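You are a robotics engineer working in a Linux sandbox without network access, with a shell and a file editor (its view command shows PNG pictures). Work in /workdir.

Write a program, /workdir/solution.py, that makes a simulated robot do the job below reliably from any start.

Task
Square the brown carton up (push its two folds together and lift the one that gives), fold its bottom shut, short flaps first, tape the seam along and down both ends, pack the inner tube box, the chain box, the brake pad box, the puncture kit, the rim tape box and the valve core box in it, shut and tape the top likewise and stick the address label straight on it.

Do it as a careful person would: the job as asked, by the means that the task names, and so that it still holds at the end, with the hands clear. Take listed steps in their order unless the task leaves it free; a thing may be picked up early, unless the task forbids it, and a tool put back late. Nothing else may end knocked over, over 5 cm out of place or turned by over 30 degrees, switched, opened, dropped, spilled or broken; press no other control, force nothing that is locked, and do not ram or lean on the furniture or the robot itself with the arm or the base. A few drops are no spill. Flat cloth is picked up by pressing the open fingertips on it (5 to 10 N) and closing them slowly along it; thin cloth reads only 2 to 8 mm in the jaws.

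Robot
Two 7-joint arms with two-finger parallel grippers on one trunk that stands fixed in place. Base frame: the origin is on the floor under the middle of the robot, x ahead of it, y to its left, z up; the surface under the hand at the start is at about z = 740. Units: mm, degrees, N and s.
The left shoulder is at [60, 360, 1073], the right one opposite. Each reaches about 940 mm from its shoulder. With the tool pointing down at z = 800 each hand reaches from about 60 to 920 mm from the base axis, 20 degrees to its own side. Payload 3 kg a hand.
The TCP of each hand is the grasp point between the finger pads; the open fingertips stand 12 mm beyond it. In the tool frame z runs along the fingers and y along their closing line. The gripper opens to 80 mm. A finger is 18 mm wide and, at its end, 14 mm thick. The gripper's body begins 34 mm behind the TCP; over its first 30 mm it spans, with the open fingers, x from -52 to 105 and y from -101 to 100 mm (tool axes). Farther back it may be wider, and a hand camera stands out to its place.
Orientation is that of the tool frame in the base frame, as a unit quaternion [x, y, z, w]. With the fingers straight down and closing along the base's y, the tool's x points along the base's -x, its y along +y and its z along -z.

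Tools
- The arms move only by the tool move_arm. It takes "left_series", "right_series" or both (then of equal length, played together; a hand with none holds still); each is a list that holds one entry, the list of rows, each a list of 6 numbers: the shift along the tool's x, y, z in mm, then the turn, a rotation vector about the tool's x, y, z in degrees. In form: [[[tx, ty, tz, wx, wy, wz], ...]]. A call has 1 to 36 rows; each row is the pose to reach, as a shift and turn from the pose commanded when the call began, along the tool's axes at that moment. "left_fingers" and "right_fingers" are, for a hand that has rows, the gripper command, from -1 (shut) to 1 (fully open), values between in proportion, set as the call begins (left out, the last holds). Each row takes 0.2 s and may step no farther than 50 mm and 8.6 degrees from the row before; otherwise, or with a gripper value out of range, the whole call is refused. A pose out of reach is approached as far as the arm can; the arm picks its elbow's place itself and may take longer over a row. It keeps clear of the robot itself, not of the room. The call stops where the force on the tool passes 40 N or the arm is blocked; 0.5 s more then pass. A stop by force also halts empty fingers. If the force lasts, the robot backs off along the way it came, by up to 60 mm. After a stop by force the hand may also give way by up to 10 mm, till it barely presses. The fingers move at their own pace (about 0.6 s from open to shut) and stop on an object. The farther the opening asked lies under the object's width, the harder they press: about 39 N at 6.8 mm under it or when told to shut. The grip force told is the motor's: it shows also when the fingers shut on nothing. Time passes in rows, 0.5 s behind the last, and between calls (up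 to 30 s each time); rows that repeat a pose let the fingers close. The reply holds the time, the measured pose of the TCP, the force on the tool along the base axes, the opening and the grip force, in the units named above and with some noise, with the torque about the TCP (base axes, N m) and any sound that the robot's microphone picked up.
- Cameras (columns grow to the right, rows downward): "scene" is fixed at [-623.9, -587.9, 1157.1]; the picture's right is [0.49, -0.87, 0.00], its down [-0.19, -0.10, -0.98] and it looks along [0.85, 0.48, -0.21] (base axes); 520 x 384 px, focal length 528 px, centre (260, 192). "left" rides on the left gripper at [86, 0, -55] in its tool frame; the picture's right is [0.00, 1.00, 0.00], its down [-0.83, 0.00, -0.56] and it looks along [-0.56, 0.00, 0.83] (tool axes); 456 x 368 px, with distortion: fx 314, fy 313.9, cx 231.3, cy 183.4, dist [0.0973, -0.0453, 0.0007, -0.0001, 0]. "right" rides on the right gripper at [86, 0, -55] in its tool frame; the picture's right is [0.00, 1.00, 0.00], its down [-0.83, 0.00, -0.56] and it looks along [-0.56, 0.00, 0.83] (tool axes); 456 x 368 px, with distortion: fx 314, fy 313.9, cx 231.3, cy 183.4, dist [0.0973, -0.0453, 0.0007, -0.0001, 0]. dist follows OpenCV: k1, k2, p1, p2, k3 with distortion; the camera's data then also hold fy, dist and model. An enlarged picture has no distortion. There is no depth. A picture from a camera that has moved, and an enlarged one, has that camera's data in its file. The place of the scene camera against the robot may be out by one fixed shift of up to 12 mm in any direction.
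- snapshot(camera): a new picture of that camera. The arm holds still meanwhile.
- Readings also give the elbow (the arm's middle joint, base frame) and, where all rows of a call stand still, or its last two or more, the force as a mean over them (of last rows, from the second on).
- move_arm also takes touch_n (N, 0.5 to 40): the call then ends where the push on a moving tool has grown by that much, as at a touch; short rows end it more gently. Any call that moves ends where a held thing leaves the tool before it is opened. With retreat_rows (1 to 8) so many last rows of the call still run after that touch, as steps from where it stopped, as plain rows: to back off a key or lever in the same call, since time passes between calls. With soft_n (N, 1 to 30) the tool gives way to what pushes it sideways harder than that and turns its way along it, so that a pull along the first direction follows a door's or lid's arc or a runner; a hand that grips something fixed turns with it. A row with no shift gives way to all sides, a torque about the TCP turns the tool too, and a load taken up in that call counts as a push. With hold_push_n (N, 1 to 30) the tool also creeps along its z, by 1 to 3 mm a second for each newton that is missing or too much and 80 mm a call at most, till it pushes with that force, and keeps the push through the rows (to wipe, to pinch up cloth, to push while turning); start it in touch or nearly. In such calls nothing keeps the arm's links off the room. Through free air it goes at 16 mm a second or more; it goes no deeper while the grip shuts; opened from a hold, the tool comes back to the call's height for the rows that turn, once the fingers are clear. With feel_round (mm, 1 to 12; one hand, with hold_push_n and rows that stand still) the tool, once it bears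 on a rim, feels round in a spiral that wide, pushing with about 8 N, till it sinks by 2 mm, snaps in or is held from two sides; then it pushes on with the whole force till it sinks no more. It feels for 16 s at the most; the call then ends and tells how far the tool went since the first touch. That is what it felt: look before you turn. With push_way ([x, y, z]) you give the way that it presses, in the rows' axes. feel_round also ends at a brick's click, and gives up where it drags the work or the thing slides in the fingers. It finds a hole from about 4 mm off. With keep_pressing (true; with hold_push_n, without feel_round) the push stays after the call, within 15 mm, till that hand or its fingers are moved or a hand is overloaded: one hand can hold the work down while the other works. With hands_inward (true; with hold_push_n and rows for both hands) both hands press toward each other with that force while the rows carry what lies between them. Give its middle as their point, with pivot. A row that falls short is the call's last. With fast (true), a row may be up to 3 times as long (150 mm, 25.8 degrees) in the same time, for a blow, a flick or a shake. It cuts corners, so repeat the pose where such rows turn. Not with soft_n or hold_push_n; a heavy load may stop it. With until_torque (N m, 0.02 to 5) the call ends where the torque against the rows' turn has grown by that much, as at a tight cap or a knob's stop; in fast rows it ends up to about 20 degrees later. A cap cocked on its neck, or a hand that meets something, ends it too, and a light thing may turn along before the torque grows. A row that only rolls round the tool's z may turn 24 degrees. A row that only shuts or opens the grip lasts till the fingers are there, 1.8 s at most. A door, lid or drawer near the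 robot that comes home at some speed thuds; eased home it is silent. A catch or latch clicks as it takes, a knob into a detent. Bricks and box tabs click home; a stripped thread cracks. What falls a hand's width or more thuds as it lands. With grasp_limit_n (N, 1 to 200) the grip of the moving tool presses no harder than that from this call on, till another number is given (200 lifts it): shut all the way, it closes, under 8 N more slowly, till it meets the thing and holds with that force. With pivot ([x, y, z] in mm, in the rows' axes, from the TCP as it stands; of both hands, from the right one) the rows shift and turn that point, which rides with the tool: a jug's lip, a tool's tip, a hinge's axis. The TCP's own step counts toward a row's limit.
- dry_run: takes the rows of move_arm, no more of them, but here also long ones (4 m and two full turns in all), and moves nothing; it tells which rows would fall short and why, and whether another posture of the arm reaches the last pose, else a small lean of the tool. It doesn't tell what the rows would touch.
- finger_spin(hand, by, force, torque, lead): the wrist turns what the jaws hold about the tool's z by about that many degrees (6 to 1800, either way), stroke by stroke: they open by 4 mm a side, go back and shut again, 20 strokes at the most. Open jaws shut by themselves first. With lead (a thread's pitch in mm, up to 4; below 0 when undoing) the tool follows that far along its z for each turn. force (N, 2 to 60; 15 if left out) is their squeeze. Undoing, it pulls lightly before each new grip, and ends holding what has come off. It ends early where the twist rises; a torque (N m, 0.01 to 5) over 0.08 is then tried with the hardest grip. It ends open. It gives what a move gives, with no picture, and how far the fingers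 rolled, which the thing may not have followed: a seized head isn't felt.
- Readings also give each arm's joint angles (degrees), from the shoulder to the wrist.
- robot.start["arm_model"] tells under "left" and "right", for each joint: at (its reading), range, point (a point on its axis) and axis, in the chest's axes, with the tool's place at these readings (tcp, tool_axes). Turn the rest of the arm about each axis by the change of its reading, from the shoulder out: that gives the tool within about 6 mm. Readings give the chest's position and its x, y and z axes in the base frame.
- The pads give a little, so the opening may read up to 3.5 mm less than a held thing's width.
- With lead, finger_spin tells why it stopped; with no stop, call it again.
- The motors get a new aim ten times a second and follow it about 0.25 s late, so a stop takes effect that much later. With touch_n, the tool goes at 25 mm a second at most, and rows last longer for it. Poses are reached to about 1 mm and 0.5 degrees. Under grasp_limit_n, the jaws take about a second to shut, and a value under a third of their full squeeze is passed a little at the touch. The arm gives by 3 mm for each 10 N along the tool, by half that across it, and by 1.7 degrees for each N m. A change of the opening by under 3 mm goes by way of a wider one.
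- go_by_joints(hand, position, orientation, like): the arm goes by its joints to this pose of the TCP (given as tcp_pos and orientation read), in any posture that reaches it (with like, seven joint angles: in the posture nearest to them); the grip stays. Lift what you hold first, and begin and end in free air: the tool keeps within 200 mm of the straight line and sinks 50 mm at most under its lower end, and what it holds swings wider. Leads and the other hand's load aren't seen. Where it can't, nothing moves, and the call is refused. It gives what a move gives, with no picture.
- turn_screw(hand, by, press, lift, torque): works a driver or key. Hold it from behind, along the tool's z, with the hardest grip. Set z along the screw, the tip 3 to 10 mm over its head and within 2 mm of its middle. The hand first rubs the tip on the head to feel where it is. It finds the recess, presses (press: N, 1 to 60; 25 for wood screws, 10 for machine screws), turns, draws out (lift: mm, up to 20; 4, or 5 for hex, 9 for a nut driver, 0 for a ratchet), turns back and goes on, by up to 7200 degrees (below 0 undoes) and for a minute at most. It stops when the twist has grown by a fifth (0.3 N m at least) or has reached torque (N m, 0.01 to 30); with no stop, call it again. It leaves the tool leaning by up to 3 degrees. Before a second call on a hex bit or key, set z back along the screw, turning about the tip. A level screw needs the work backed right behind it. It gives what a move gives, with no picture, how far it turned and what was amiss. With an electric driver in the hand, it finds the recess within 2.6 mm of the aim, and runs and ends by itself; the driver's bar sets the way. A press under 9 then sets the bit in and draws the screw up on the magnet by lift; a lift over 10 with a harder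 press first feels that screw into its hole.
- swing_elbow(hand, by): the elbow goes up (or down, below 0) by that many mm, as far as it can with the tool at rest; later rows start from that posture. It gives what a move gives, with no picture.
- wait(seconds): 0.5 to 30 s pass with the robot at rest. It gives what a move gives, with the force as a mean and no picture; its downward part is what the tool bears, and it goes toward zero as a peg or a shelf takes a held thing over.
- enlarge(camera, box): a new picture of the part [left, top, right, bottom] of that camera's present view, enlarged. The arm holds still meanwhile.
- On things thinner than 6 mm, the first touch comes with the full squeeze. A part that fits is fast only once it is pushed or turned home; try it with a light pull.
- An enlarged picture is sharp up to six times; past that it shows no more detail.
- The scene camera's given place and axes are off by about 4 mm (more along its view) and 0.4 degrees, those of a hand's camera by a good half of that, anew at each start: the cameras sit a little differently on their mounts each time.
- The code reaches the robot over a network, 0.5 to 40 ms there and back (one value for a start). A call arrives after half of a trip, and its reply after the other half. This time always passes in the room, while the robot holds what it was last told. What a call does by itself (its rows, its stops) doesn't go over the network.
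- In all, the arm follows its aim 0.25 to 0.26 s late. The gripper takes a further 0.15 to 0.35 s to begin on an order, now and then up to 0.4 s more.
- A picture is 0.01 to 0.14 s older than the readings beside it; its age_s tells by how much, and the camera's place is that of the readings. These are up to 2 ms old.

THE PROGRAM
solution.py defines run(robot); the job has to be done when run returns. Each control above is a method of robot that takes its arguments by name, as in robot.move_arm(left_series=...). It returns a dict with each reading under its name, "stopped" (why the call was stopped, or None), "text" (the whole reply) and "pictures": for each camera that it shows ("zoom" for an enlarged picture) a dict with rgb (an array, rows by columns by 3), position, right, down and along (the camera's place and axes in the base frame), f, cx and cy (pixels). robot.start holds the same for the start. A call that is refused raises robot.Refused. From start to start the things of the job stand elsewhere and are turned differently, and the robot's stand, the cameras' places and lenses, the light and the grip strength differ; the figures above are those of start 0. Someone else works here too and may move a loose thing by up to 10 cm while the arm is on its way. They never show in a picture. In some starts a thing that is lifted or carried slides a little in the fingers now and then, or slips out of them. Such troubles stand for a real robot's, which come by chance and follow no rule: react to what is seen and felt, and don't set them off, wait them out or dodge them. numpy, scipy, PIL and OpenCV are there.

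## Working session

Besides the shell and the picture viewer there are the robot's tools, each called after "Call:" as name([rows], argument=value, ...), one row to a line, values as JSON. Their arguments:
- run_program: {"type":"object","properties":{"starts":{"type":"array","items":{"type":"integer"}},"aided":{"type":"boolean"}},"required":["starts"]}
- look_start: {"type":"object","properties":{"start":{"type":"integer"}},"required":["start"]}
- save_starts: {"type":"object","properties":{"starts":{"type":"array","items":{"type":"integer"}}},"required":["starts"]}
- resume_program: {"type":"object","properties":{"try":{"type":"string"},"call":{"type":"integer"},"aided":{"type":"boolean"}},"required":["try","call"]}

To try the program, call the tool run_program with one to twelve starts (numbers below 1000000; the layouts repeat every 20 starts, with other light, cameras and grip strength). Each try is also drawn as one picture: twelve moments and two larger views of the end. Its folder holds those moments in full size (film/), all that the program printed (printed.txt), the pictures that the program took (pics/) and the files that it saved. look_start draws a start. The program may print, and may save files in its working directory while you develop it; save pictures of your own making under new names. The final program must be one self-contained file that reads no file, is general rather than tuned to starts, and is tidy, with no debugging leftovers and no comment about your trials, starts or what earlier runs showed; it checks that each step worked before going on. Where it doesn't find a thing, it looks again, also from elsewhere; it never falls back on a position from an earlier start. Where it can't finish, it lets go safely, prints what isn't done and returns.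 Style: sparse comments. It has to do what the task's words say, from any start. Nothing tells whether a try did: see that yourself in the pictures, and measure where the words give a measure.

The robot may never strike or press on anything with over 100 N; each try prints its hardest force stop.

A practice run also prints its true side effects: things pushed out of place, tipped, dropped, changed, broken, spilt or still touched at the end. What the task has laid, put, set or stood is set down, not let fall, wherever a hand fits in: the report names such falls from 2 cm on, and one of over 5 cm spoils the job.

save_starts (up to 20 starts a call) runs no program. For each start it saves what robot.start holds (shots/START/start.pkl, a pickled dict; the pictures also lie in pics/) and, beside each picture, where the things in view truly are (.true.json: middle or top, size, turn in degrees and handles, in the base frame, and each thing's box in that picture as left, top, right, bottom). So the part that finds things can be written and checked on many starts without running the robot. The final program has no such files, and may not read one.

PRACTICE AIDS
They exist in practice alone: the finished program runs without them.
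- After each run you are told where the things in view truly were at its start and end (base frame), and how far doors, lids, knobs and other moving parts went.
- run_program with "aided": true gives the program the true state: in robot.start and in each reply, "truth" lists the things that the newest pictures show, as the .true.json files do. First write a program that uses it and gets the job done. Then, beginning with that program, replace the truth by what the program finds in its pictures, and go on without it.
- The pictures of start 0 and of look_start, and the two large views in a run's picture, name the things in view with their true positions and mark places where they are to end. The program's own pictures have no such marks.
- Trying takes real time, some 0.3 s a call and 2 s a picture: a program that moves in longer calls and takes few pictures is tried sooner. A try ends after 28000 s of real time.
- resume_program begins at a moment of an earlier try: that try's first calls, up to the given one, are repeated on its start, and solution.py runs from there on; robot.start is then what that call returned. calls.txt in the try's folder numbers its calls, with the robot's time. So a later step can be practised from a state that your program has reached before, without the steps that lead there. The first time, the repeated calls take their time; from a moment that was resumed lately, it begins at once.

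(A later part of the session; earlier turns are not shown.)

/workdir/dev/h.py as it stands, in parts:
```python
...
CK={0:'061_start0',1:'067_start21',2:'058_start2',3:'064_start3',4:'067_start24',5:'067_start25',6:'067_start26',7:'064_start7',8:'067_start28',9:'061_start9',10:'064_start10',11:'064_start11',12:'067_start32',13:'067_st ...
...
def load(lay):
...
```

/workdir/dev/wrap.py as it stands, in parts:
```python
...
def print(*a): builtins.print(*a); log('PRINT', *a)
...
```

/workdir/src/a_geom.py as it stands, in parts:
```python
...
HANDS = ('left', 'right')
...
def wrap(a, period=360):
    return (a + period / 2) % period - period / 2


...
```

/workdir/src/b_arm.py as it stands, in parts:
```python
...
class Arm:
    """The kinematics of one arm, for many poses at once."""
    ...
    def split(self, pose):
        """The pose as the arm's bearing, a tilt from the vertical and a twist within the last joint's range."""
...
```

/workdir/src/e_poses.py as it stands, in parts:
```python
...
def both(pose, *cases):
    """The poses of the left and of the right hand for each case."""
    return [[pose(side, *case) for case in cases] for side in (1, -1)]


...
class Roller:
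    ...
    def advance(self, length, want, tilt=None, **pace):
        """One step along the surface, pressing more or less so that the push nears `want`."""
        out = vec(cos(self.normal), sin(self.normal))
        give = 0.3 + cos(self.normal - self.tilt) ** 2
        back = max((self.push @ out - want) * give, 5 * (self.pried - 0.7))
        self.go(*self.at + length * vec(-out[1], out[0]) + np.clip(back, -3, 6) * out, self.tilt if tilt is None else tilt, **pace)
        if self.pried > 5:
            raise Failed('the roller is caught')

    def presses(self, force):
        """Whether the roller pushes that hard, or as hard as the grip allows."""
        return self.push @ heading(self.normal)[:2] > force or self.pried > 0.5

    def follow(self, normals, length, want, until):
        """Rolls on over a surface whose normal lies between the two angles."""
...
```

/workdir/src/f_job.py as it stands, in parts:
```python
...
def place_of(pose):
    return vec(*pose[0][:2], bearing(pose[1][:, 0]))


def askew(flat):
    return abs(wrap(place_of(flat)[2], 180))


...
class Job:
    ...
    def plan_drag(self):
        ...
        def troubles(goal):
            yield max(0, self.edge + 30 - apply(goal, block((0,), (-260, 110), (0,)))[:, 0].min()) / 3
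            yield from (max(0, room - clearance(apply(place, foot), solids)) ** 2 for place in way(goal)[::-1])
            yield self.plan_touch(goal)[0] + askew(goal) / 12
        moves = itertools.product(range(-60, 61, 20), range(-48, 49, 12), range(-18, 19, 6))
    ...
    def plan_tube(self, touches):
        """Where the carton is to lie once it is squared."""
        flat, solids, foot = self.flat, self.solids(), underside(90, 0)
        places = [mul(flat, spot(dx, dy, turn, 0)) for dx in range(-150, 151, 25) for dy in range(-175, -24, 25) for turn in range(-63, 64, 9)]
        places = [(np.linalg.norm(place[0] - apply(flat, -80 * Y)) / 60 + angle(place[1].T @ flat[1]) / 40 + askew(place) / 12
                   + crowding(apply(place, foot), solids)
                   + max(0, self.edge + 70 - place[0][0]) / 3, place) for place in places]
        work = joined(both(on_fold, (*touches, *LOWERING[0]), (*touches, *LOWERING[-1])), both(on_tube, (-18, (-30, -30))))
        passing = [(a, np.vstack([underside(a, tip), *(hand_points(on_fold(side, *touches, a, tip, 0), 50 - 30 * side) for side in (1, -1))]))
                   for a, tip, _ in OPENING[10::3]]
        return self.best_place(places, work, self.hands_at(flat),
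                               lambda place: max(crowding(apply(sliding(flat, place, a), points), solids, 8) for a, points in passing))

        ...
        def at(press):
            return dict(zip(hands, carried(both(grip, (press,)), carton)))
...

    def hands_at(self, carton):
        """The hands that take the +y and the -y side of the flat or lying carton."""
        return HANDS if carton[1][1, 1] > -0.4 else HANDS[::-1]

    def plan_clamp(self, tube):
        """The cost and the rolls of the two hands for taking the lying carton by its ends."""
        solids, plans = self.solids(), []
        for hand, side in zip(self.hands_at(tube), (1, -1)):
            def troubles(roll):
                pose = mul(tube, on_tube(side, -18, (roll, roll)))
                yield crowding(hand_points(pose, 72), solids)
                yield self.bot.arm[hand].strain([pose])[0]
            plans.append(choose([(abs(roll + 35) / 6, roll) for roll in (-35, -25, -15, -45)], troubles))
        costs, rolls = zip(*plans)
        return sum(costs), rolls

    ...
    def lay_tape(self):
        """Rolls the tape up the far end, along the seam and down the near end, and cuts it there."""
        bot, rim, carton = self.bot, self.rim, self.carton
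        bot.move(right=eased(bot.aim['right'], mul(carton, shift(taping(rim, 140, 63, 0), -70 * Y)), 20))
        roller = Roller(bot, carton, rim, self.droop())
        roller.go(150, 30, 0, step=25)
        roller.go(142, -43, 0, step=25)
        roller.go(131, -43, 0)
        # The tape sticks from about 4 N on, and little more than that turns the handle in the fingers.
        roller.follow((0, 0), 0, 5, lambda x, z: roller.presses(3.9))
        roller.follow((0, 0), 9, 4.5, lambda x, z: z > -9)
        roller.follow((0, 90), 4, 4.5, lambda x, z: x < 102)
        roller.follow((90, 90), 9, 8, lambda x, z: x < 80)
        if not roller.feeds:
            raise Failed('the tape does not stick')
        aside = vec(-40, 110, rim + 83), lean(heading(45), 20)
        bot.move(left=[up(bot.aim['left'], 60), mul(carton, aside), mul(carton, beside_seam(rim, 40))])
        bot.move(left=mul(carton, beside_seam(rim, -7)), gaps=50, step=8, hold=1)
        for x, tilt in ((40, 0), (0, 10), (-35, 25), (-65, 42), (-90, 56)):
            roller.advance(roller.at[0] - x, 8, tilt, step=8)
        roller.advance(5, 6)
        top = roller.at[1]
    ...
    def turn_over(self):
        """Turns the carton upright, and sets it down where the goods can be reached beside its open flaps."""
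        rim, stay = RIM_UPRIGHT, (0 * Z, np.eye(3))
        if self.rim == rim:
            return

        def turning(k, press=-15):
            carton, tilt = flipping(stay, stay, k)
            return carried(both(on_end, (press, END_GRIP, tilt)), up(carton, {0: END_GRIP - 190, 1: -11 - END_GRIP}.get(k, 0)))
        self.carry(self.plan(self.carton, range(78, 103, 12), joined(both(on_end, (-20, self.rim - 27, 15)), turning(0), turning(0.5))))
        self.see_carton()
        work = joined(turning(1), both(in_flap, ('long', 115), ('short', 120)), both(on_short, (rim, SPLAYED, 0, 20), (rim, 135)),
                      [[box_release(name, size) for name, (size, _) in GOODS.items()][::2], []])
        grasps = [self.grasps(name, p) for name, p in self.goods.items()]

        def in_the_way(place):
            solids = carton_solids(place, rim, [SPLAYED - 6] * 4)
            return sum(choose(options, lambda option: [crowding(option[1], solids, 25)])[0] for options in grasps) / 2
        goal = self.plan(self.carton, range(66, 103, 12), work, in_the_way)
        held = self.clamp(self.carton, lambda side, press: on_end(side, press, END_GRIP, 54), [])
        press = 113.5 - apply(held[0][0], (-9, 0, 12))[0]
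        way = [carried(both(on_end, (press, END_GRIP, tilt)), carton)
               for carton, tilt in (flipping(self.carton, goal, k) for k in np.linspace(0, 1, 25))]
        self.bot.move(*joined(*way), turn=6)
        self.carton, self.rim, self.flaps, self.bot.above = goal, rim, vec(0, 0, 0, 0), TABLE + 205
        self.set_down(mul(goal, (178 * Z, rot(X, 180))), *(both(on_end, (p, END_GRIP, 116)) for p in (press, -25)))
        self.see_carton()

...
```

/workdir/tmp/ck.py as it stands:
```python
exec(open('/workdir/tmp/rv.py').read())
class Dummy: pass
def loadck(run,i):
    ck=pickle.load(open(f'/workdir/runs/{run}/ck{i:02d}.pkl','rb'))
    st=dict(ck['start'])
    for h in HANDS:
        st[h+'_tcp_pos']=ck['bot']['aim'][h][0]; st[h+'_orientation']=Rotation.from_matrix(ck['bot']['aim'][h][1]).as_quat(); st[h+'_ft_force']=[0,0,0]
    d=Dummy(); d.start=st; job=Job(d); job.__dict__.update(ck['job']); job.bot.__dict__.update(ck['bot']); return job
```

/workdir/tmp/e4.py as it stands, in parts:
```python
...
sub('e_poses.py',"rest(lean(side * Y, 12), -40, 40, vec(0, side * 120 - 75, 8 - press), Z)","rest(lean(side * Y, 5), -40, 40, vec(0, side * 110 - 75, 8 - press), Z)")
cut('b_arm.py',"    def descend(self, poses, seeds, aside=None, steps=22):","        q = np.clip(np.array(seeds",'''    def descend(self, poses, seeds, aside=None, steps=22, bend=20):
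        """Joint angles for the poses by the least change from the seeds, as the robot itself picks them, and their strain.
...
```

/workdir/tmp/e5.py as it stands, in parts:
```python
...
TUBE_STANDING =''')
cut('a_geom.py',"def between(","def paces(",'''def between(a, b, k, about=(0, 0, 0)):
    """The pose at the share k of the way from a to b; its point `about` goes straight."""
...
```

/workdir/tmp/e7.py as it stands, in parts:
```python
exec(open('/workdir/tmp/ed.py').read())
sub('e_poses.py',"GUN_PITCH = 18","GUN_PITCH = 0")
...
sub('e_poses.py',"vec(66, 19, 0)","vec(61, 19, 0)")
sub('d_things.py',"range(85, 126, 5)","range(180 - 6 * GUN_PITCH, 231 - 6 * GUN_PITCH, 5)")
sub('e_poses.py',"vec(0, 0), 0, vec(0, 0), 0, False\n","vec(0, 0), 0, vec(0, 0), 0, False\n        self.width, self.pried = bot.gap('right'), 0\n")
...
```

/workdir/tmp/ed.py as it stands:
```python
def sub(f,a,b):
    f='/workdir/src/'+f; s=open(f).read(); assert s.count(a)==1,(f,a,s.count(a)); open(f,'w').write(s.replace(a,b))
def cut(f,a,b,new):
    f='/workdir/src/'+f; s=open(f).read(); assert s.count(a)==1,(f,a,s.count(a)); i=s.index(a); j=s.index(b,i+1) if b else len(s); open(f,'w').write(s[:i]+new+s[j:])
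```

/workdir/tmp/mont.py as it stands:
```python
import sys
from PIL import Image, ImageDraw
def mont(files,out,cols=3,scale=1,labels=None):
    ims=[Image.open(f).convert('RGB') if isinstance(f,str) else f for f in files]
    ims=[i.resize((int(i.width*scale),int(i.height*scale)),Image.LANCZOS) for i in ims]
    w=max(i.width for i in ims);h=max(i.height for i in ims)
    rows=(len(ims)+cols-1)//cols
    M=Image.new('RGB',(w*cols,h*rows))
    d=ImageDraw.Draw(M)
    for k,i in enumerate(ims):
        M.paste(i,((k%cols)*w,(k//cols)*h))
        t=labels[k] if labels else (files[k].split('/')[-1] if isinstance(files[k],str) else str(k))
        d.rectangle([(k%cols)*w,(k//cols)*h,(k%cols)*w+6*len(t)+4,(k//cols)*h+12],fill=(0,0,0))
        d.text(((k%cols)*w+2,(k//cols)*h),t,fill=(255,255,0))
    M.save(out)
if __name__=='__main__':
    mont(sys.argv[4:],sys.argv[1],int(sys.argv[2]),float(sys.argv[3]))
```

```bash
cd /workdir; python3 -c "
import cv2,numpy as np
a=cv2.imread('runs/069_start28/v169_ends.png');b=cv2.imread('runs/069_start28/v267_ends.png')
cv2.imwrite('tmp/m.png',np.vstack([a,b]))"; cat tmp/t2.py; cat dev/h.py
```

```text
exec(open('/workdir/tmp/ck.py').read())
import glob,sys
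rows=[]
for f in sorted(sum([glob.glob(f'/workdir/runs/{r}*/v*_ends.pkl') for r in sys.argv[1:]],[])):
    vs=views(f); c,rim=pickle.load(open(f.replace('ends','endspose'),'rb'))
    p=find_carton(vs,rim,place_of(c),vec(90,90,90,90)); 
    print(f[14:],place_of(c),p)
    c=spot(*p[:3]); sh=p[3]
    s=np.arange(-213,214.); y=np.arange(-78,79.)
    S,Yy=np.meshgrid(s,y)
    P=np.dstack([np.clip(S,-113.5,113.5)+Yy*sin(sh),Yy,rim+3.5*(abs(S)<110)-np.maximum(abs(S)-113.5,0)])
    ims=[]
    for v in vs:
        uv=v.project(apply(c,P)); im=sample(v.rgb,uv).copy()
        for d in (10,20,30,40,50,60):
            for sg in (1,-1): im[:6+6*(d==50),int(213+sg*(113.5+d))]=(255,0,255)
        b=sample(v.blue-v.red,uv); ims+= [im,np.repeat(np.clip((b+1.5)*200,0,255).astype(np.uint8)[...,None],3,2)]
    rows.append(np.hstack(ims))
cv2.imwrite('/workdir/tmp/m.png',np.vstack(rows)[:,:,::-1])
"""Offline harness: runs the job from each layout's survey state against a tracking-IK mock and reports margins."""
import warnings; warnings.simplefilter('ignore')
import sys,os,glob,pickle,json,time
os.environ['OPENBLAS_NUM_THREADS']='1'
import numpy as np
SRC=os.environ.get('SRC','/workdir/src')
exec(compile(''.join(open(f).read() for f in sorted(glob.glob(SRC+'/[a-y]_*.py'))),'all.py','exec'))
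np.set_printoptions(precision=1,suppress=True,linewidth=220)
CK={0:'061_start0',1:'067_start21',2:'058_start2',3:'064_start3',4:'067_start24',5:'067_start25',6:'067_start26',7:'064_start7',8:'067_start28',9:'061_start9',10:'064_start10',11:'064_start11',12:'067_start32',13:'067_start33',14:'067_start34',15:'068_start35',16:'068_start36',17:'068_start37',18:'068_start38',19:'068_start39'}
def fk1(arm,q):
    R,t,P,A=np.eye(3),np.zeros(3),[],[]
    for point,axis,a in zip(arm.points,arm.axes,q-arm.at):
        P.append(R@point+t); A.append(R@axis); R=R@rot(axis,a); t=P[-1]-R@point
    return R@arm.tool[0]+t,R@arm.tool[1],np.array(P),np.array(A)
LAM=float(os.environ.get('LAM',1e-3)); SC=float(os.environ.get('SC',1000))
def rv(R):
    a=np.arccos(np.clip((np.trace(R)-1)/2,-1,1)); v=vec(R[2,1]-R[1,2],R[0,2]-R[2,0],R[1,0]-R[0,1])
    return v*(0.5 if a<1e-6 else a/(2*np.sin(a)))
def track1(arm,q,pose):
    for k in range(25):
        p,R,P,A=fk1(arm,q); e=np.r_[(pose[0]-p)/SC,rv(pose[1]@R.T)]
        if np.linalg.norm(e[:3])*SC<0.4 and np.linalg.norm(e[3:])<0.003: return q,0,P
        J=np.vstack([np.cross(A,p-P).T/SC,A.T])
        for _ in range(2):
            d=np.degrees(J.T@np.linalg.solve(J@J.T+LAM*np.eye(6),e)); d*=min(1,5/np.abs(d).max())
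            hit=(q+d<arm.low)|(q+d>arm.high)
            if not hit.any(): break
            J[:,hit]=0
        q=np.clip(q+d,arm.low,arm.high)
    return q,max(np.linalg.norm(e[:3])*SC,np.degrees(np.linalg.norm(e[3:]))*3),P
def segd(a,b,c,d):
    u=np.linspace(a,b,12); v=np.linspace(c,d,12); return np.linalg.norm(u[:,None]-v,axis=2).min()
def hand_solids(pose,gap):
    return [solid(pose,(-26,26),(-101,101),(-98,-34)),solid(pose,(-52,-30),(-22,22),(-78,-38)),solid(pose,(30,105),(-15,15),(-85,-55)),solid(pose,(0,0),(0,0),(-250,-105),50),solid(pose,(-9,9),(-gap/2-14,gap/2+14),(-34,12))]
GUNP=np.vstack([disc(0,0,13,(-28,0,28)),disc(-105,57,52,(-28,0,28)),wire(block((-294,-60),(19,41),(-13,13)),20)])
class Mock:
    class Refused(Exception): pass
    def __init__(s,ck):
        s.st=dict(ck['start']); s.arm={h:Arm(s.st,h) for h in HANDS}; s.cmd={h:camera_pose(vec(*xy,TABLE),-X,14,495) for h,xy in zip(HANDS,SURVEY[0])}; s.q={h:s.arm[h].solve([s.cmd[h]])[0][0] for h in HANDS}
        s.g={h:80 for h in HANDS}; s.rows=[]; s.calls=0; s.job=None; s.step=''; s.notes=[]; s.gos=[]; s.P={h:fk1(s.arm[h],s.q[h])[2] for h in HANDS}; s.start=s.rep()
    def frames(s):
        fr=sys._getframe(); o=[]
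        while fr: o.append(fr); fr=fr.f_back
        return o
    def rep(s):
        s.calls+=1; r=dict(s.st,stopped=None,text='heard: rip')
        for h in HANDS:
            r[h+'_tcp_pos']=list(s.cmd[h][0]); r[h+'_orientation']=list(Rotation.from_matrix(s.cmd[h][1]).as_quat()); r[h+'_finger_gap']=s.g[h]; r[h+'_joint angles']=list(s.q[h]); r[h+'_torque']=[0,0,0]; r[h+'_ft_force']=[0,0,0]; r[h+'_grasp_force']=30
        d=unit(s.cmd['left'][0]-s.cmd['right'][0])
        for fr in s.frames():
            n=fr.f_code.co_name
            if n in('clamp','square','open_up') and not any(f.f_code.co_name in('settle','travel','go') for f in s.frames()): r['left_ft_force']=list(14*d); r['right_ft_force']=list(-12*d)
            if n=='drag': r['left_ft_force']=r['right_ft_force']=[0,0,6]; break
            if n=='go' and 'x' in fr.f_locals and 'tilt' in fr.f_locals:
                ro=fr.f_locals['self']; p=ro.at; t=ro.tilt; a=vec(sin(t),-cos(t)); b=vec(cos(t),sin(t)); C=0.33*np.outer(a,a)+1.5*np.outer(b,b); F=np.zeros(2)
                for _ in range(100):
                    q=p+C@F; best=None
                    for hx,top in ((113.5,-0.5),(108,3.5)):
                        dd=q-vec(np.clip(q[0],-hx,hx),min(q[1],top)); L=np.linalg.norm(dd)
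                        if best is None or L<best[0]: best=L,dd/max(L,1e-6)
                    L,nn=best; f=max(0,np.linalg.norm(F)+0.3*(12-L)); F=0.7*F+0.3*f*nn
                if np.linalg.norm(F)>0.5: F=F-1.0*vec(-nn[1],nn[0])
                F3=ro.carton[1]@vec(F[0],0,F[1]); hand=s.cmd['right']; gun=mul(hand,inv(ro.grip))
                r['right_torque']=list((np.cross(gun[0]-hand[0],F3)-np.cross(gun[1]@GUN_MIDDLE,GUN_WEIGHT))/1000); r['right_ft_force']=list(F3-GUN_WEIGHT)
                if t<43 and p[0]<-110: r['text']='heard: snap'
        return r
    def where(s):
        return '/'.join(f.f_code.co_name for f in s.frames()[::-1] if f.f_code.co_filename=='all.py' and f.f_code.co_name not in('move','<lambda>','attempt','seek','<listcomp>'))
    def note(s,moving,where):
        job=s.job; m={'step':s.step,'where':where,'call':s.calls,'q':{h:s.q[h].copy() for h in HANDS},'pose':dict(s.cmd),'moving':moving}
        pts={h:hand_points(s.cmd[h],s.g[h]) for h in HANDS}
        m['hh']=clearance(pts['left'],hand_solids(s.cmd['right'],s.g['right']))
        seg={h:[(s.P[h][3],s.P[h][5]),(s.P[h][5],apply(s.cmd[h],-110*Z))] for h in HANDS}
        m['aa']=min(segd(*a,*b) for a in seg['left'] for b in seg['right'])
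        but=next((f.f_locals.get('what') or f.f_locals.get('name') for f in s.frames() if f.f_code.co_name in('pack',)),None)
        if any(k in where for k in('tape','gun')): but='tape gun'
        sol=job.solids(but,carton=False)
        if 'label' in where: sol=[x for x in sol if x[1][2]!=37.5]
        m['room']={h:clearance(pts[h],sol) for h in moving}
        if 'pack' in where and 'left' in moving and 'put' not in where: m['flap']=clearance(pts['left'],job.solids(but,carton=True)[-5:])
        if 'right' in job.held and 'right' in moving and 'put/' not in where+'/' and 'take_gun' not in where:
            gp=apply(mul(s.cmd['right'],inv(GUN_GRIP)),GUNP); m['gun']=clearance(gp,sol+hand_solids(s.cmd['left'],s.g['left'])+([] if where.endswith('/go') else carton_solids(job.carton,job.rim,[90]*4)))
            m['gunz']=gp[:,2].min()-TABLE
        s.rows.append(m)
    def rows_of(s,h,ser): return [mul(s.cmd[h],(vec(*r[:3]),Rotation.from_rotvec(r[3:],degrees=True).as_matrix())) for r in ser[0]]
    def follow(s,h,q,a,b):
        n=int(max(np.linalg.norm(b[0]-a[0])/30,angle(a[1].T@b[1])/5))+1
        for k in range(n): q,err,P=track1(s.arm[h],q,between(a,b,(k+1)/n))
        return q,err,P
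    def move_arm(s,left_series=None,right_series=None,left_fingers=None,right_fingers=None,**k):
        json.dumps([left_series,right_series,left_fingers,right_fingers,k]); where=s.where()
        ways={h:s.rows_of(h,ser) for h,ser in zip(HANDS,(left_series,right_series)) if ser}
        for ser in (left_series,right_series):
            if ser:
                r=np.array([[0]*6]+ser[0]); assert 2<=len(r)<=37 and np.linalg.norm(np.diff(r[:,:3],axis=0),axis=1).max()<=50
                Rs=Rotation.from_rotvec(r[:,3:],degrees=True); assert np.degrees((Rs[:-1].inv()*Rs[1:]).magnitude()).max()<=8.6
        for h,f in zip(HANDS,(left_fingers,right_fingers)):
            if f is not None:
                s.g[h]=40*(f+1)
                for fr in s.frames():
                    if fr.f_code.co_name=='pick' and s.g[h]<1: s.g[h]=fr.f_locals['width']
        n=len(next(iter(ways.values())))
        if 'put' in where and 'touch_n' in k: n-=2
        for i in range(n):
            short=False
            for h,w in ways.items():
                s.q[h],err,s.P[h]=s.follow(h,s.q[h],s.cmd[h],w[i]); s.cmd[h]=w[i]
                if err>4: short=True; s.notes.append('SHORT %s %s %s q%s'%(where,h,w[i][0],np.round(s.q[h]).astype(int))); s.cmd[h]=fk1(s.arm[h],s.q[h])[:2]
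            s.note(list(ways),where)
            if short: break
        if os.environ.get('V'): print('  ',s.calls,where,*['%s %s %s'%(h[0],np.round(s.cmd[h][0]).astype(int),np.round(s.q[h]).astype(int).tolist()) for h in ways])
        return s.rep()
    def dry_run(s,left_series=None,right_series=None,**k):
        text=''
        for h,ser in zip(HANDS,(left_series,right_series)):
            if not ser: continue
            assert len(ser[0])<=36
            q,a=s.q[h],s.cmd[h]
            for b in s.rows_of(h,ser):
                q,err,_=s.follow(h,q,a,b); a=b
                if err>4: text+=f'{h} hand would fall short\n'; s.notes.append('dry %s %s'%(s.where(),h)); break
        return {'text':text or 'every row is in reach','stopped':None}
    def go_by_joints(s,hand,position,orientation,like=None):
        pose=vec(*position),Rotation.from_quat(orientation).as_matrix(); q=vec(*like)
        q,err,P=s.follow(hand,q,fk1(s.arm[hand],q)[:2],pose)
        if err>4: s.notes.append('REFUSED %s'%s.where()); raise s.Refused('no posture')
        s.gos.append('%s%s%s'%(s.step,hand[0],'p'*('prepare' in s.where()))); s.q[hand],s.cmd[hand],s.P[hand]=q,pose,P; s.note([hand],s.where())
        if os.environ.get('V'): print('  ',s.calls,'GO',s.where(),hand,np.round(q).astype(int).tolist())
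        return s.rep()
    def wait(s,seconds): return s.rep()
def load(lay):
    ck=pickle.load(open('/workdir/runs/%s/ck01.pkl'%CK[lay],'rb')) if os.path.exists('/workdir/runs/%s/ck01.pkl'%CK[lay]) else None
    m=Mock(ck); job=m.job=Job(m); job.__dict__.update({k:v for k,v in ck['job'].items() if k in('flat','gun','label','leaflet','edge','goods')})
    for n,p in job.goods.items():
        if len(p)==3: job.goods[n]=vec(*p,*GOODS[n][0])
    job.bot.look=lambda h:Dummy()
    G=globals(); gun0=job.gun.copy()
    G.update(find_flat=lambda *a:place_of(job.flat),find_gun=lambda *a:gun0.copy(),find_label=lambda v,near=None,z=815:vec(*near),find_box=lambda v,n,free,near,*a:near.copy(),
      find_tube=lambda v,near:vec(*near,0),find_carton=lambda v,rim,near,flaps:vec(*near,0,*flaps),fit=lambda s,p,*a:(p,1),tape_contrast=lambda *a:0.5,handle_edge=lambda *a:vec(50,0,-9))
    job.scan(); m.rows=[]
    return m,job
class Dummy: card=None
def play(lay,last=99):
    m,job=load(lay); m.flat0=job.flat; plans=[]; pd=job.plan_drag
    def pd2(): t0=time.time(); r=pd(); plans.append('drag%s:%.0f(%.0fs)'%(np.round(place_of(r[-1])-place_of(job.flat)).astype(int),cost[0],time.time()-t0)); return r
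    job.plan_drag=pd2; plan=Job.best_place; ch=choose; cost=[0]
    def ch2(*a): r=ch(*a); cost[0]=r[0]; return r
    globals()['choose']=ch2
    def plan2(*a,**k):
        t0=time.time(); r=plan(job,*a,**k); plans.append('%s%s:%.0f'%(m.step,str(np.round(place_of(r)).astype(int).tolist()).replace(' ',''),cost[0])+'(%.0fs)'%(time.time()-t0)*(time.time()-t0>6)); return r
    job.best_place=plan2
    for i,(name,step) in enumerate(job.steps()):
        if not 1<=i<=last: continue
        m.step=i
        try: step()
        except Failed as e: m.notes.append('FAILED %d %s'%(i,e)); break
    globals()['choose']=ch
    return m,job,plans
def report(lay,last=99):
    t0=time.time(); m,job,plans=play(lay,last); out=['L%d flat%s edge %.0f %s rows %d %.0fs'%(lay,np.round(place_of(m.flat0)).astype(int),job.edge,' '.join(plans),len(m.rows),time.time()-t0)]
    W={}
    def worst(key,r,v):
        k=(r['step'],key); w=r['where'].split('/'); w=w[0][:6]+'/'+w[-1][:6] if len(w)>1 else w[0][:9]
        if k not in W or v<W[k][0]: W[k]=v,w
    for r in m.rows:
        for h in r['moving']:
            q=r['q'][h]; a=m.arm[h]; c=h[0]
            if q[5]<3: worst(c+'q6',r,q[5])
            if q[3]<38: worst(c+'q4',r,q[3])
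            sp=np.minimum(q-a.low,a.high-q)
            if sp.min()<7 and sp.argmin()!=5: worst(c+'lim%d'%(sp.argmin()+1),r,sp.min())
            if r['room'][h]<4: worst(c+'room',r,r['room'][h])
        if r['hh']<6: worst('hh',r,r['hh'])
        if r.get('gun',99)<10: worst('gun',r,r['gun'])
        if r['aa']<150: worst('aa',r,r['aa'])
        if r.get('flap',99)<8: worst('flap',r,r['flap'])
    out.append('    '+'; '.join('%s %s %.0f %s'%(k[0],k[1],v[0],v[1]) for k,v in W.items())+' GO '+' '.join(g[:-1] for g in m.gos if g[-1]=='p'))
    out+=['    '+n for n in m.notes]
    return '\n'.join(out)
if __name__=='__main__':
    o=dict(a.split('=') for a in sys.argv[1:] if '=' in a); lays=[int(a) for a in sys.argv[1:] if '=' not in a] or range(20)
    if len(lays)==1: print(report(lays[0],int(o.get('last',99)))); sys.exit()
    import multiprocessing as mp
    with mp.Pool(2) as pool:
        for r in pool.imap(functools.partial(report,last=int(o.get('last',99))),lays): print(r,flush=True)
```

View /workdir/tmp/m.png

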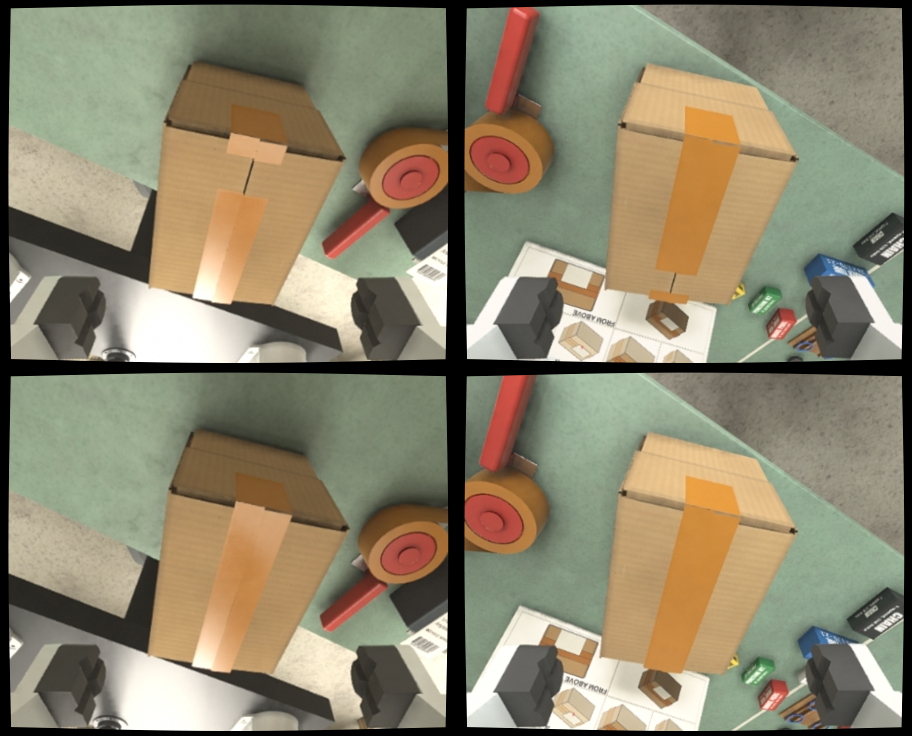

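```bash
cd /workdir; cat > tmp/e1.py <<'EOF'
exec(open('/workdir/tmp/ed.py').read())
F='/workdir/src/f_job.py'; E='/workdir/src/e_poses.py'
sub(F,"""def askew(flat):
    return abs(wrap(place_of(flat)[2], 180))
""","""def hands_at(carton):
    \"\"\"The hands that take the +y and the -y side of the flat or lying carton.\"\"\"
    return HANDS if carton[1][1, 1] > -0.4 else HANDS[::-1]


def askew(carton, hands):
    return abs(wrap(place_of(carton)[2] + 180 * (hands != HANDS)))
""")
cut(F,"    def hands_at(self, carton):","    def plan_clamp(","")
s=open(F).read().replace('self.hands_at(','hands_at('); open(F,'w').write(s)
sub(F,"askew(goal) / 12","askew(goal, hands_at(flat)) / 12")
sub(F,"askew(place) / 12","askew(place, hands_at(flat)) / 12")
sub(F,"both(in_flap, ('long', 115), ('short', 120))","both(in_flap, ('long', 0, 12), ('long', 115), ('short', 0, 12), ('short', 120))")
sub(F,"""        roller.follow((0, 0), 0, 5, lambda x, z: roller.presses(3.9))
        roller.follow((0, 0), 9, 4.5, lambda x, z: z > -9)
        roller.follow((0, 90), 4, 4.5, lambda x, z: x < 102)
        roller.follow((90, 90), 9, 8, lambda x, z: x < 80)
""","""        roller.follow((0, 0), 0, 5, lambda x, z: roller.presses(3.9) or roller.feeds)
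        roller.follow((0, 0), 9, 4.5, lambda x, z: z > -9)
        wall = min(roller.at[0], 118)
        roller.follow((0, 90), 4, 4.5, lambda x, z: x < wall - 16)
        roller.follow((90, 90), 9, 8, lambda x, z: x < wall - 36)
""")
sub(E,"""        back = max((self.push @ out - want) * give, 5 * (self.pried - 0.7))
""","""        back = (self.push @ out - want) * give
        if self.push @ out > 2:
            back = max(back, 5 * (self.pried - 0.7))
""")
EOF
cat tmp/ed.py; python3 tmp/e1.py; grep -n "hands_at\|askew" src/f_job.py; time python3 dev/h.py > tmp/h2.txt 2>&1; cat tmp/h2.txt
```

```text
def sub(f,a,b):
    f='/workdir/src/'+f; s=open(f).read(); assert s.count(a)==1,(f,a,s.count(a)); open(f,'w').write(s.replace(a,b))
def cut(f,a,b,new):
    f='/workdir/src/'+f; s=open(f).read(); assert s.count(a)==1,(f,a,s.count(a)); i=s.index(a); j=s.index(b,i+1) if b else len(s); open(f,'w').write(s[:i]+new+s[j:])
15:def askew(flat):
168:            yield self.plan_touch(goal)[0] + askew(goal) / 12
178:        places = [(np.linalg.norm(place[0] - apply(flat, -80 * Y)) / 60 + angle(place[1].T @ flat[1]) / 40 + askew(place) / 12
184:        return self.best_place(places, work, self.hands_at(flat),
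237:        bot, hands = self.bot, self.hands_at(self.flat)
312:    def hands_at(self, carton):
319:        for hand, side in zip(self.hands_at(tube), (1, -1)):
341:        bot, flat, hands = self.bot, self.flat, self.hands_at(self.flat)
387:            hand = self.hands_at(self.tube)[int(side < 0)]
401:        hands, rolls = self.hands_at(tube), self.plan_clamp(tube)[1]
L0 flat[388 145   8] edge 297 drag[-17 -24 -18]:8(6s) 1[453,6,-1]:2 2[468,66,96]:1 4[468,110,24]:2 7[468,110,78]:0 7[424,22,90]:11 17[490,176,18]:4 rows 2379 44s
    1 rlim1 0 square/travel; 6 hh -3 tape/lay_ta; 8 llim4 4 splay/travel; 19 hh -3 tape/lay_ta GO 1l 1r 1l 1r
L1 flat[500 -12  16] edge 298 drag[ -5  27 -12]:8(3s) 1[505,-110,4]:1 2[534,-88,96]:0 4[534,-22,18]:5 7[512,-22,78]:0 7[490,-132,90]:8 17[556,0,18]:19 rows 2345 36s
    6 hh -3 tape/lay_ta; 6 rlim4 7 tape/go; 19 hh -3 tape/lay_ta GO 1l 17r
L2 flat[421  99   0] edge 246 drag[0 0 0]:1(0s) 1[421,24,0]:6 2[424,22,96]:0 4[468,110,30]:3 7[468,110,78]:0 7[380,-22,90]:60 17[490,88,18]:11 rows 2355 33s
    1 rq6 2 square; 2 llim4 3 stand_/travel; 2 lq6 -4 stand_/travel; 6 hh -3 tape/lay_ta; 8 llim4 6 splay/travel; 14 llim4 3 pack/travel; 16 llim4 7 fold_s/travel; 17 rq6 1 to_sta/carry; 17 rlim1 0 to_sta/travel; 19 hh -3 tape/lay_ta GO 1l 2l 16r
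L3 flat[480 198   3] edge 346 drag[-52 -24  -6]:7(5s) 1[472,71,-3]:1 2[450,132,80]:1 4[494,110,24]:2 7[494,110,78]:0 7[472,66,102]:9 17[494,176,18]:4 rows 2376 36s
    1 lq6 2 square; 1 lroom 3 square; 6 hh -3 tape/lay_ta; 8 llim4 6 splay/travel; 19 hh -3 tape/lay_ta GO 
L4 flat[404 205   8] edge 248 drag[0 0 0]:2(0s) 1[445,84,8]:4 2[468,132,96]:1 4[468,110,24]:2 7[446,110,78]:0 7[380,44,90]:35 17[490,176,18]:5 rows 2320 36s
    1 llim4 2 square/travel; 1 lq6 -0 square; 2 llim4 5 stand_/prepar; 6 gun 7 tape/lay_ta; 6 hh -3 tape/lay_ta; 8 llim4 4 splay/travel; 9 flap 7 pack/travel; 19 hh -3 tape/lay_ta GO 1l 2l 16l
L5 flat[618  45 -95] edge 296 drag[-26 -23 -18]:12(5s) 1[431,90,-122]:9 rows 238 11s
    1 aa 99 square; 2 llim4 0 stand_/travel GO 
    SHORT stand_up/make_room/travel left [302.5 169.5 944.5] q[-13 -82  76 174  90  67 -43]
    SHORT stand_up/make_room/travel left [302.5 169.5 944.5] q[ 91 -78 -72 174 -90  67  59]
    FAILED 2 the left hand fell short of a pose
L6 flat[521  51   0] edge 346 drag[0 0 0]:7(3s) 1[471,-74,0]:1 2[516,-22,96]:1 4[516,66,18]:3 7[494,44,78]:0 7[450,-88,90]:6 17[516,88,18]:10 rows 2348 36s
    1 lroom 3 square; 6 hh -3 tape/lay_ta; 19 hh -3 tape/lay_ta GO 14l 17r
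L7 flat[522  50   0] edge 344 drag[0 0 0]:1(0s) 1[497,-50,0]:1 2[514,-22,96]:0 4[492,110,24]:3 7[514,88,102]:0 7[470,-88,90]:8 17[492,88,18]:11 rows 2354 34s
    6 hh -3 tape/lay_ta; 17 rq6 3 to_sta/carry; 17 rlim1 0 to_sta/travel; 19 hh -3 tape/lay_ta GO 
L8 flat[574 199   0] edge 396 drag[0 0 0]:1(0s) 1[574,99,0]:0 2[566,110,96]:0 4[544,66,18]:3 7[544,66,78]:0 7[500,66,102]:3 rows 946 15s
    2 rlim7 6 stand_/clamp; 6 hh -3 tape/lay_ta; 8 rq4 27 splay/travel GO 
    SHORT splay/start_at/travel right [625.4  92.7 959.8] q[  31   67   16   27   -2  110 -152]
    REFUSED splay/start_at/travel/go
    FAILED 8 no posture
L9 flat[547  36   2] edge 344 drag[ 0 12  0]:6(2s) 1[549,-52,2]:0 2[514,-44,72]:0 4[514,66,18]:3 7[514,44,78]:0 7[492,-88,90]:2 17[514,66,18]:13 rows 2364 29s
    6 hh -3 tape/lay_ta; 17 rq6 3 to_sta/carry; 17 rlim1 0 to_sta/travel; 19 hh -3 tape/lay_ta GO 
L10 flat[518  91   3] edge 348 drag[-12  24  -6]:8(3s) 1[500,15,-3]:1 2[518,44,96]:0 4[496,110,24]:2 7[496,110,102]:0 7[518,-22,90]:4 17[518,110,18]:7 rows 2353 32s
    6 hh -3 tape/lay_ta; 19 hh -3 tape/lay_ta GO 
L11 flat[533  91   5] edge 394 drag[0 0 0]:0(0s) 1[542,-8,5]:1 2[542,0,72]:0 4[542,66,18]:3 7[542,66,78]:0 7[476,-44,90]:3 17[542,88,18]:9 rows 2330 37s
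    6 hh -3 tape/lay_ta; 19 hh -3 tape/lay_ta GO 
L12 flat[392  32  14] edge 250 drag[ -4  14 -12]:6(3s) 1[468,-102,-7]:3 2[490,-88,96]:0 4[534,-88,18]:8 7[578,-110,102]:1 7[380,-88,90]:37(6s) 17[468,66,18]:15 rows 2392 49s
    1 lq6 2 square; 1 rq6 3 square; 2 rq6 3 stand_/travel; 2 rlim4 5 stand_/travel; 6 hh -4 tape/travel; 6 gun -19 tape/lay_ta; 8 rlim4 6 splay/sweep; 14 llim4 7 pack/travel; 17 rq6 -3 to_sta/carry; 17 rlim1 0 to_sta/travel; 19 hh -3 tape/lay_ta; 19 rlim4 5 tape/go GO 2r 16r 17r
L13 flat[529 168  20] edge 302 drag[0 0 0]:3(0s) 1[555,98,-7]:1 2[556,88,96]:0 4[490,110,24]:2 7[490,110,78]:0 7[490,22,90]:7 17[512,132,18]:6 rows 2093 36s
    6 hh -3 tape/lay_ta; 19 hh -3 tape/lay_ta GO 
    REFUSED stick_label/take_label/go
    FAILED 20 no posture
L14 flat[422 -18  13] edge 296 drag[ -4  14 -12]:8(13s) 1[469,-128,1]:1 2[490,-44,96]:1 4[468,-22,30]:14 7[468,-22,78]:0 7[402,-132,90]:9 17[512,44,18]:16 rows 2433 63s
    6 hh -3 tape/lay_ta; 6 rlim4 7 tape/go; 17 rq6 -1 to_sta/carry; 17 rlim1 0 to_sta/travel; 19 hh -3 tape/lay_ta GO 1l 7r 8l
L15 flat[426  28  12] edge 298 drag[ -4  14 -12]:7(3s) 1[447,-84,0]:1 2[468,-44,96]:0 4[490,66,24]:4 7[490,44,90]:0 7[402,-66,90]:9(7s) 17[468,110,18]:10 rows 2375 53s
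    6 hh -3 tape/lay_ta; 17 rq6 0 to_sta/carry; 17 rlim1 0 to_sta/travel; 19 hh -3 tape/lay_ta GO 2r
L16 flat[614  19  -3] edge 441 drag[ 0 24  0]:7(8s) 1[609,-82,-3]:1 2[633,-44,96]:0 4[567,0,18]:6 7[567,0,78]:0 7[567,-88,90]:1 17[589,-22,18]:20 rows 2378 58s
    6 rq4 32 tape/lay_ta; 6 hh -3 tape/lay_ta; 19 rq4 31 tape/lay_ta; 19 hh -3 tape/lay_ta GO 
L17 flat[494 112  -3] edge 298 drag[0 0 0]:0(0s) 1[489,37,-3]:0 2[512,44,96]:0 4[490,110,24]:2 7[490,110,78]:0 7[468,-22,90]:12 17[512,110,18]:8 rows 2328 49s
    6 hh -3 tape/lay_ta; 12 llim7 0 pack/prepar; 17 rlim1 4 to_sta/travel; 19 hh -3 tape/lay_ta GO 12l
L18 flat[604 204  11] edge 394 drag[ -4 -11 -12]:6(3s) 1[573,94,-1]:1 2[542,88,72]:0 4[542,66,18]:2 7[542,66,78]:0 7[498,66,102]:8 rows 996 28s
    6 rq4 33 tape/lay_ta; 6 hh -3 tape/lay_ta; 8 rq4 27 splay/travel GO 2r
    SHORT splay/start_at/travel right [623.4  92.7 959.8] q[  31   68   16   27   -2  111 -152]
    REFUSED splay/start_at/travel/go
    FAILED 8 no posture
L19 flat[465  -9  16] edge 294 drag[-7 -3  6]:8(5s) 1[472,-113,-5]:2 2[490,-88,96]:0 4[490,-44,24]:9 7[490,-44,78]:0 7[424,-132,90]:10 17[490,44,18]:17 rows 2377 48s
    6 hh -3 tape/lay_ta; 6 rlim4 5 tape/go; 17 rlim1 1 to_sta/travel; 19 hh -3 tape/lay_ta; 19 rlim4 6 tape/go GO 17rTraceback (most recent call last):
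  File "/workdir/tmp/e1.py", line 3, in <module>
    sub(F,"""def askew(flat):
    ~~~^^^^^^^^^^^^^^^^^^^^^^
        return abs(wrap(place_of(flat)[2], 180))
        ^^^^^^^^^^^^^^^^^^^^^^^^^^^^^^^^^^^^^^^^
    ...<6 lines>...
        return abs(wrap(place_of(carton)[2] + 180 * (hands != HANDS)))
        ^^^^^^^^^^^^^^^^^^^^^^^^^^^^^^^^^^^^^^^^^^^^^^^^^^^^^^^^^^^^^^
    """)
    ^^^^
  File "<string>", line 2, in sub
FileNotFoundError: [Errno 2] No such file or directory: '/workdir/src//workdir/src/f_job.py'

real	6m33.780s
user	12m8.086s
sys	0m1.670s
```

```bash
cd /workdir; cat > tmp/ed.py <<'EOF'
def _p(f): return f if f.startswith('/') else '/workdir/src/'+f
def sub(f,a,b):
    f=_p(f); s=open(f).read(); assert s.count(a)==1,(f,a,s.count(a)); open(f,'w').write(s.replace(a,b))
def cut(f,a,b,new):
    f=_p(f); s=open(f).read(); assert s.count(a)==1,(f,a,s.count(a)); i=s.index(a); j=s.index(b,i+1) if b else len(s); open(f,'w').write(s[:i]+new+s[j:])
F,E,D,C,B,A=['/workdir/src/'+n for n in ('f_job.py','e_poses.py','d_things.py','c_vision.py','b_arm.py','a_geom.py')]
EOF
python3 tmp/e1.py && grep -n "hands_at\|askew" src/f_job.py | head -3 && python3 dev/h.py 5 8 last=8 && V=1 python3 dev/h.py 7 last=17 | tail -22 | cut -c1-220
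```

```text
15:def hands_at(carton):
20:def askew(carton, hands):
173:            yield self.plan_touch(goal)[0] + askew(goal, hands_at(flat)) / 12
L5 flat[618  45 -95] edge 296 drag[-42  23  18]:14(10s) 1[526,-46,-14]:5 2[534,-44,96]:0 4[490,88,24]:3 7[490,88,78]:0 7[578,-22,102]:16 rows 1027 38s
    1 rlim7 0 square/travel; 1 rq6 -3 square; 6 hh 2 tape/lay_ta; 8 rq4 28 splay/travel; 8 aa 123 splay/go GO 1r
    SHORT splay/start_at/travel right [700.2 -19.9 962.6] q[  24   66    5   28    2  110 -157]
    REFUSED splay/start_at/travel/go
    FAILED 8 no posture
L8 flat[574 199   0] edge 396 drag[0 0 0]:1(0s) 1[574,99,0]:0 2[566,110,96]:0 4[544,66,18]:3 7[544,66,78]:0 7[500,66,102]:3 rows 937 26s
    2 rlim7 6 stand_/clamp; 6 hh 2 tape/lay_ta; 8 rq4 27 splay/travel GO 
    SHORT splay/start_at/travel right [625.4  92.7 959.8] q[  31   67   16   27   -2  110 -152]
    REFUSED splay/start_at/travel/go
    FAILED 8 no posture
   210 pack/put/travel l [471 -85 842] [80, 36, -35, 111, 33, 46, 25]
   211 pack/put l [471 -85 812] [79, 39, -33, 110, 35, 44, 24]
   212 pack/put l [471 -85 812] [79, 39, -33, 110, 35, 44, 24]
   213 pack/put l [471 -85 922] [84, 28, -41, 111, 26, 53, 30]
   214 see_carton/look_around/travel l [ 470   77 1106] [83, -15, -45, 125, -10, 65, -47] r [ 470 -253 1106] [25, -24, -10, 138, -3, 65, -73]
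   215 GO see_carton/look_around/unwind/go left [34, -11, 0, 125, 2, 64, -57]
   216 fold_shorts/start_at/travel l [470 162 971] [26, -9, -3, 147, 22, 38, 6] r [ 470 -338  971] [12, -15, -13, 151, 17, 45, -13]
   217 fold_shorts/start_at/travel l [470 162 841] [27, 11, 0, 147, 41, 21, -12] r [ 470 -338  841] [16, 6, -13, 152, 39, 27, -33]
   218 fold_shorts/sweep l [470  40 817] [36, 21, 4, 136, 35, 17, 6] r [ 470 -216  817] [24, 13, -3, 148, 46, 19, -22]
   219 fold_shorts/sweep l [470  30 848] [37, 17, 3, 136, 33, 20, 9] r [ 470 -206  848] [25, 7, -4, 150, 41, 23, -17]
   220 fold_shorts/see_carton/look_around/travel l [ 470   77 1106] [39, -11, -5, 126, 1, 64, -56] r [ 470 -253 1106] [29, -24, -13, 138, -4, 65, -72]
   221 to_station/carry/clamp/travel l [470  55 959] [40, 0, -6, 139, 22, 34, -73] r [ 470 -231  959] [35, -12, -22, 151, 17, 38, -89]
   222 to_station/carry/clamp/travel l [470  55 832] [38, 18, 0, 138, 40, 19, -89] r [ 470 -231  832] [39, 10, -20, 149, 49, 24, -116]
   223 to_station/carry/clamp l [470  35 832] [40, 19, -1, 136, 38, 19, -86] r [ 470 -211  832] [40, 11, -19, 148, 49, 23, -114]
   224 to_station/carry l [609 126 839] [22, 33, -1, 107, 13, 53, -150] r [375  50 839] [107, 27, -46, 139, 38, 13, 12]
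   225 to_station/carry/set_down l [609 126 839] [22, 33, -1, 107, 13, 53, -150] r [375  50 839] [107, 27, -46, 139, 38, 13, 12]
   226 to_station/carry/set_down l [609 126 832] [22, 33, -1, 107, 13, 53, -150] r [375  50 832] [105, 28, -44, 139, 39, 12, 11]
   227 to_station/carry/set_down l [630 133 832] [21, 36, -2, 102, 12, 55, -151] r [354  43 832] [109, 26, -45, 142, 39, 11, 13]
   228 to_station/see_carton/look_around/travel l [ 492  253 1106] [21, -20, -8, 134, -1, 65, -75] r [ 492  -77 1106] [163, 11, -133, 122, 11, 65, -65]
   229 GO to_station/see_carton/look_around/unwind/go right [33, -7, 0, 122, 2, 64, -58]
L7 flat[522  50   0] edge 344 drag[0 0 0]:1(0s) 1[497,-50,0]:1 2[514,-22,96]:0 4[492,110,24]:3 7[514,88,102]:0 7[470,-88,90]:8(7s) 17[492,88,18]:11 rows 1587 43s
    6 hh 2 tape/lay_ta; 17 rq6 3 to_sta/carry; 17 rlim1 0 to_sta/travel GO 
```

```bash
cd /workdir; python3 - <<'EOF'
import sys; sys.argv=['h']
exec(open('/workdir/dev/h.py').read().split("if __name__")[0])
for l in range(20):
    ck=pickle.load(open('/workdir/runs/%s/ck01.pkl'%CK[l],'rb')); j=ck['job']
    a=Arm(ck['start'],'right')
    print(l,'label',j['label'],'gun',j['gun'],'edge %.0f'%j['edge'],'leaflet',j['leaflet'],'shoulder',a.shoulder)
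EOF
```

```text
0 label [ 438.2 -362.6    5.3] gun [ 632.1 -252.1   -2.5] edge 297 leaflet [796.6 193.5 -14.4] shoulder [  59.8 -359.9 1072.8]
1 label [ 472.2 -506.6   -8.9] gun [ 691.3 -372.1    2. ] edge 298 leaflet [826.4  25.5   4.7] shoulder [  60.1 -360.2 1072.9]
2 label [ 426.2 -410.1    0.4] gun [ 596.  -304.3   -0.1] edge 246 leaflet [695.2  22.8   0.5] shoulder [  60.2 -360.2 1072.9]
3 label [ 468.5 -314.5   10. ] gun [ 715.6 -207.5   -9.9] edge 346 leaflet [847.1 160.7   6.4] shoulder [  60.  -360.  1073.1]
4 label [ 489.1 -324.5    5.8] gun [ 628.4 -161.     4.9] edge 248 leaflet [695.1 158.6  -4.2] shoulder [  60.2 -360.1 1073.1]
5 label [ 434.4 -402.8  -12.1] gun [ 630.5 -294.7    1.1] edge 296 leaflet [773.6 -19.2   6. ] shoulder [  60.1 -360.1 1072.9]
6 label [ 521.6 -460.4   -0. ] gun [ 690.8 -352.9    0.1] edge 346 leaflet [791.8 -26.4   0.2] shoulder [  60.2 -359.8 1073.3]
7 label [ 520.  -460.1   -0.1] gun [ 690.1 -353.6   -0.3] edge 344 leaflet [794.4 -25.    0. ] shoulder [  60.1 -359.9 1073.1]
8 label [ 574.9 -311.2    0.2] gun [ 743.9 -203.7    0.2] edge 396 leaflet [848.5 121.1  -0.1] shoulder [  60.  -360.  1072.9]
9 label [ 608.9 -443.8   -4.7] gun [ 752.  -318.7    5.7] edge 344 leaflet [781.   15.9   0.3] shoulder [  59.9 -359.9 1073.1]
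10 label [ 470.  -412.3    5.6] gun [ 700.6 -305.7   -9.5] edge 348 leaflet [833.1 -13.9  14.4] shoulder [  60.  -360.1 1073.2]
11 label [ 557.  -400.     1.5] gun [ 778.5 -306.1   -1.5] edge 394 leaflet [844.1 -11.1   5.2] shoulder [  59.8 -360.  1073.1]
12 label [ 455.2 -469.4   12.6] gun [ 576.  -343.    -0.9] edge 250 leaflet [700.3 -59.5  -1.2] shoulder [  60.  -360.1 1072.8]
13 label [ 438.1 -352.6  -10. ] gun [ 704.  -227.4    3.9] edge 302 leaflet [838.6 198.3  -6.4] shoulder [  60.  -359.9 1072.8]
14 label [ 471.4 -499.8  -12.3] gun [ 664.  -346.4   10.5] edge 296 leaflet [774.8 -41.8  15.6] shoulder [  60.  -359.9 1072.9]
15 label [ 396.3 -473.4   10.7] gun [ 611.8 -333.7    3.9] edge 298 leaflet [791.1 -63.3  12.5] shoulder [  60.  -360.  1073.1]
16 label [ 643.1 -465.5   -6.5] gun [ 797.6 -361.6   -5. ] edge 441 leaflet [914.8  72.1   1.5] shoulder [  60.1 -360.1 1072.9]
17 label [ 510.9 -417.5   14.2] gun [ 686.8 -261.3    6.9] edge 298 leaflet [798.2  64.2   5. ] shoulder [  60.  -359.9 1073.1]
18 label [ 510.5 -301.2   -0.6] gun [ 772.7 -184.1    2. ] edge 394 leaflet [926.  205.3  -4.7] shoulder [  59.9 -360.  1073.2]
19 label [ 500.1 -520.2    5.1] gun [ 629.5 -399.9   -8.5] edge 294 leaflet [770.2 -83.1  -6.9] shoulder [  60.2 -360.  1073. ]
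```

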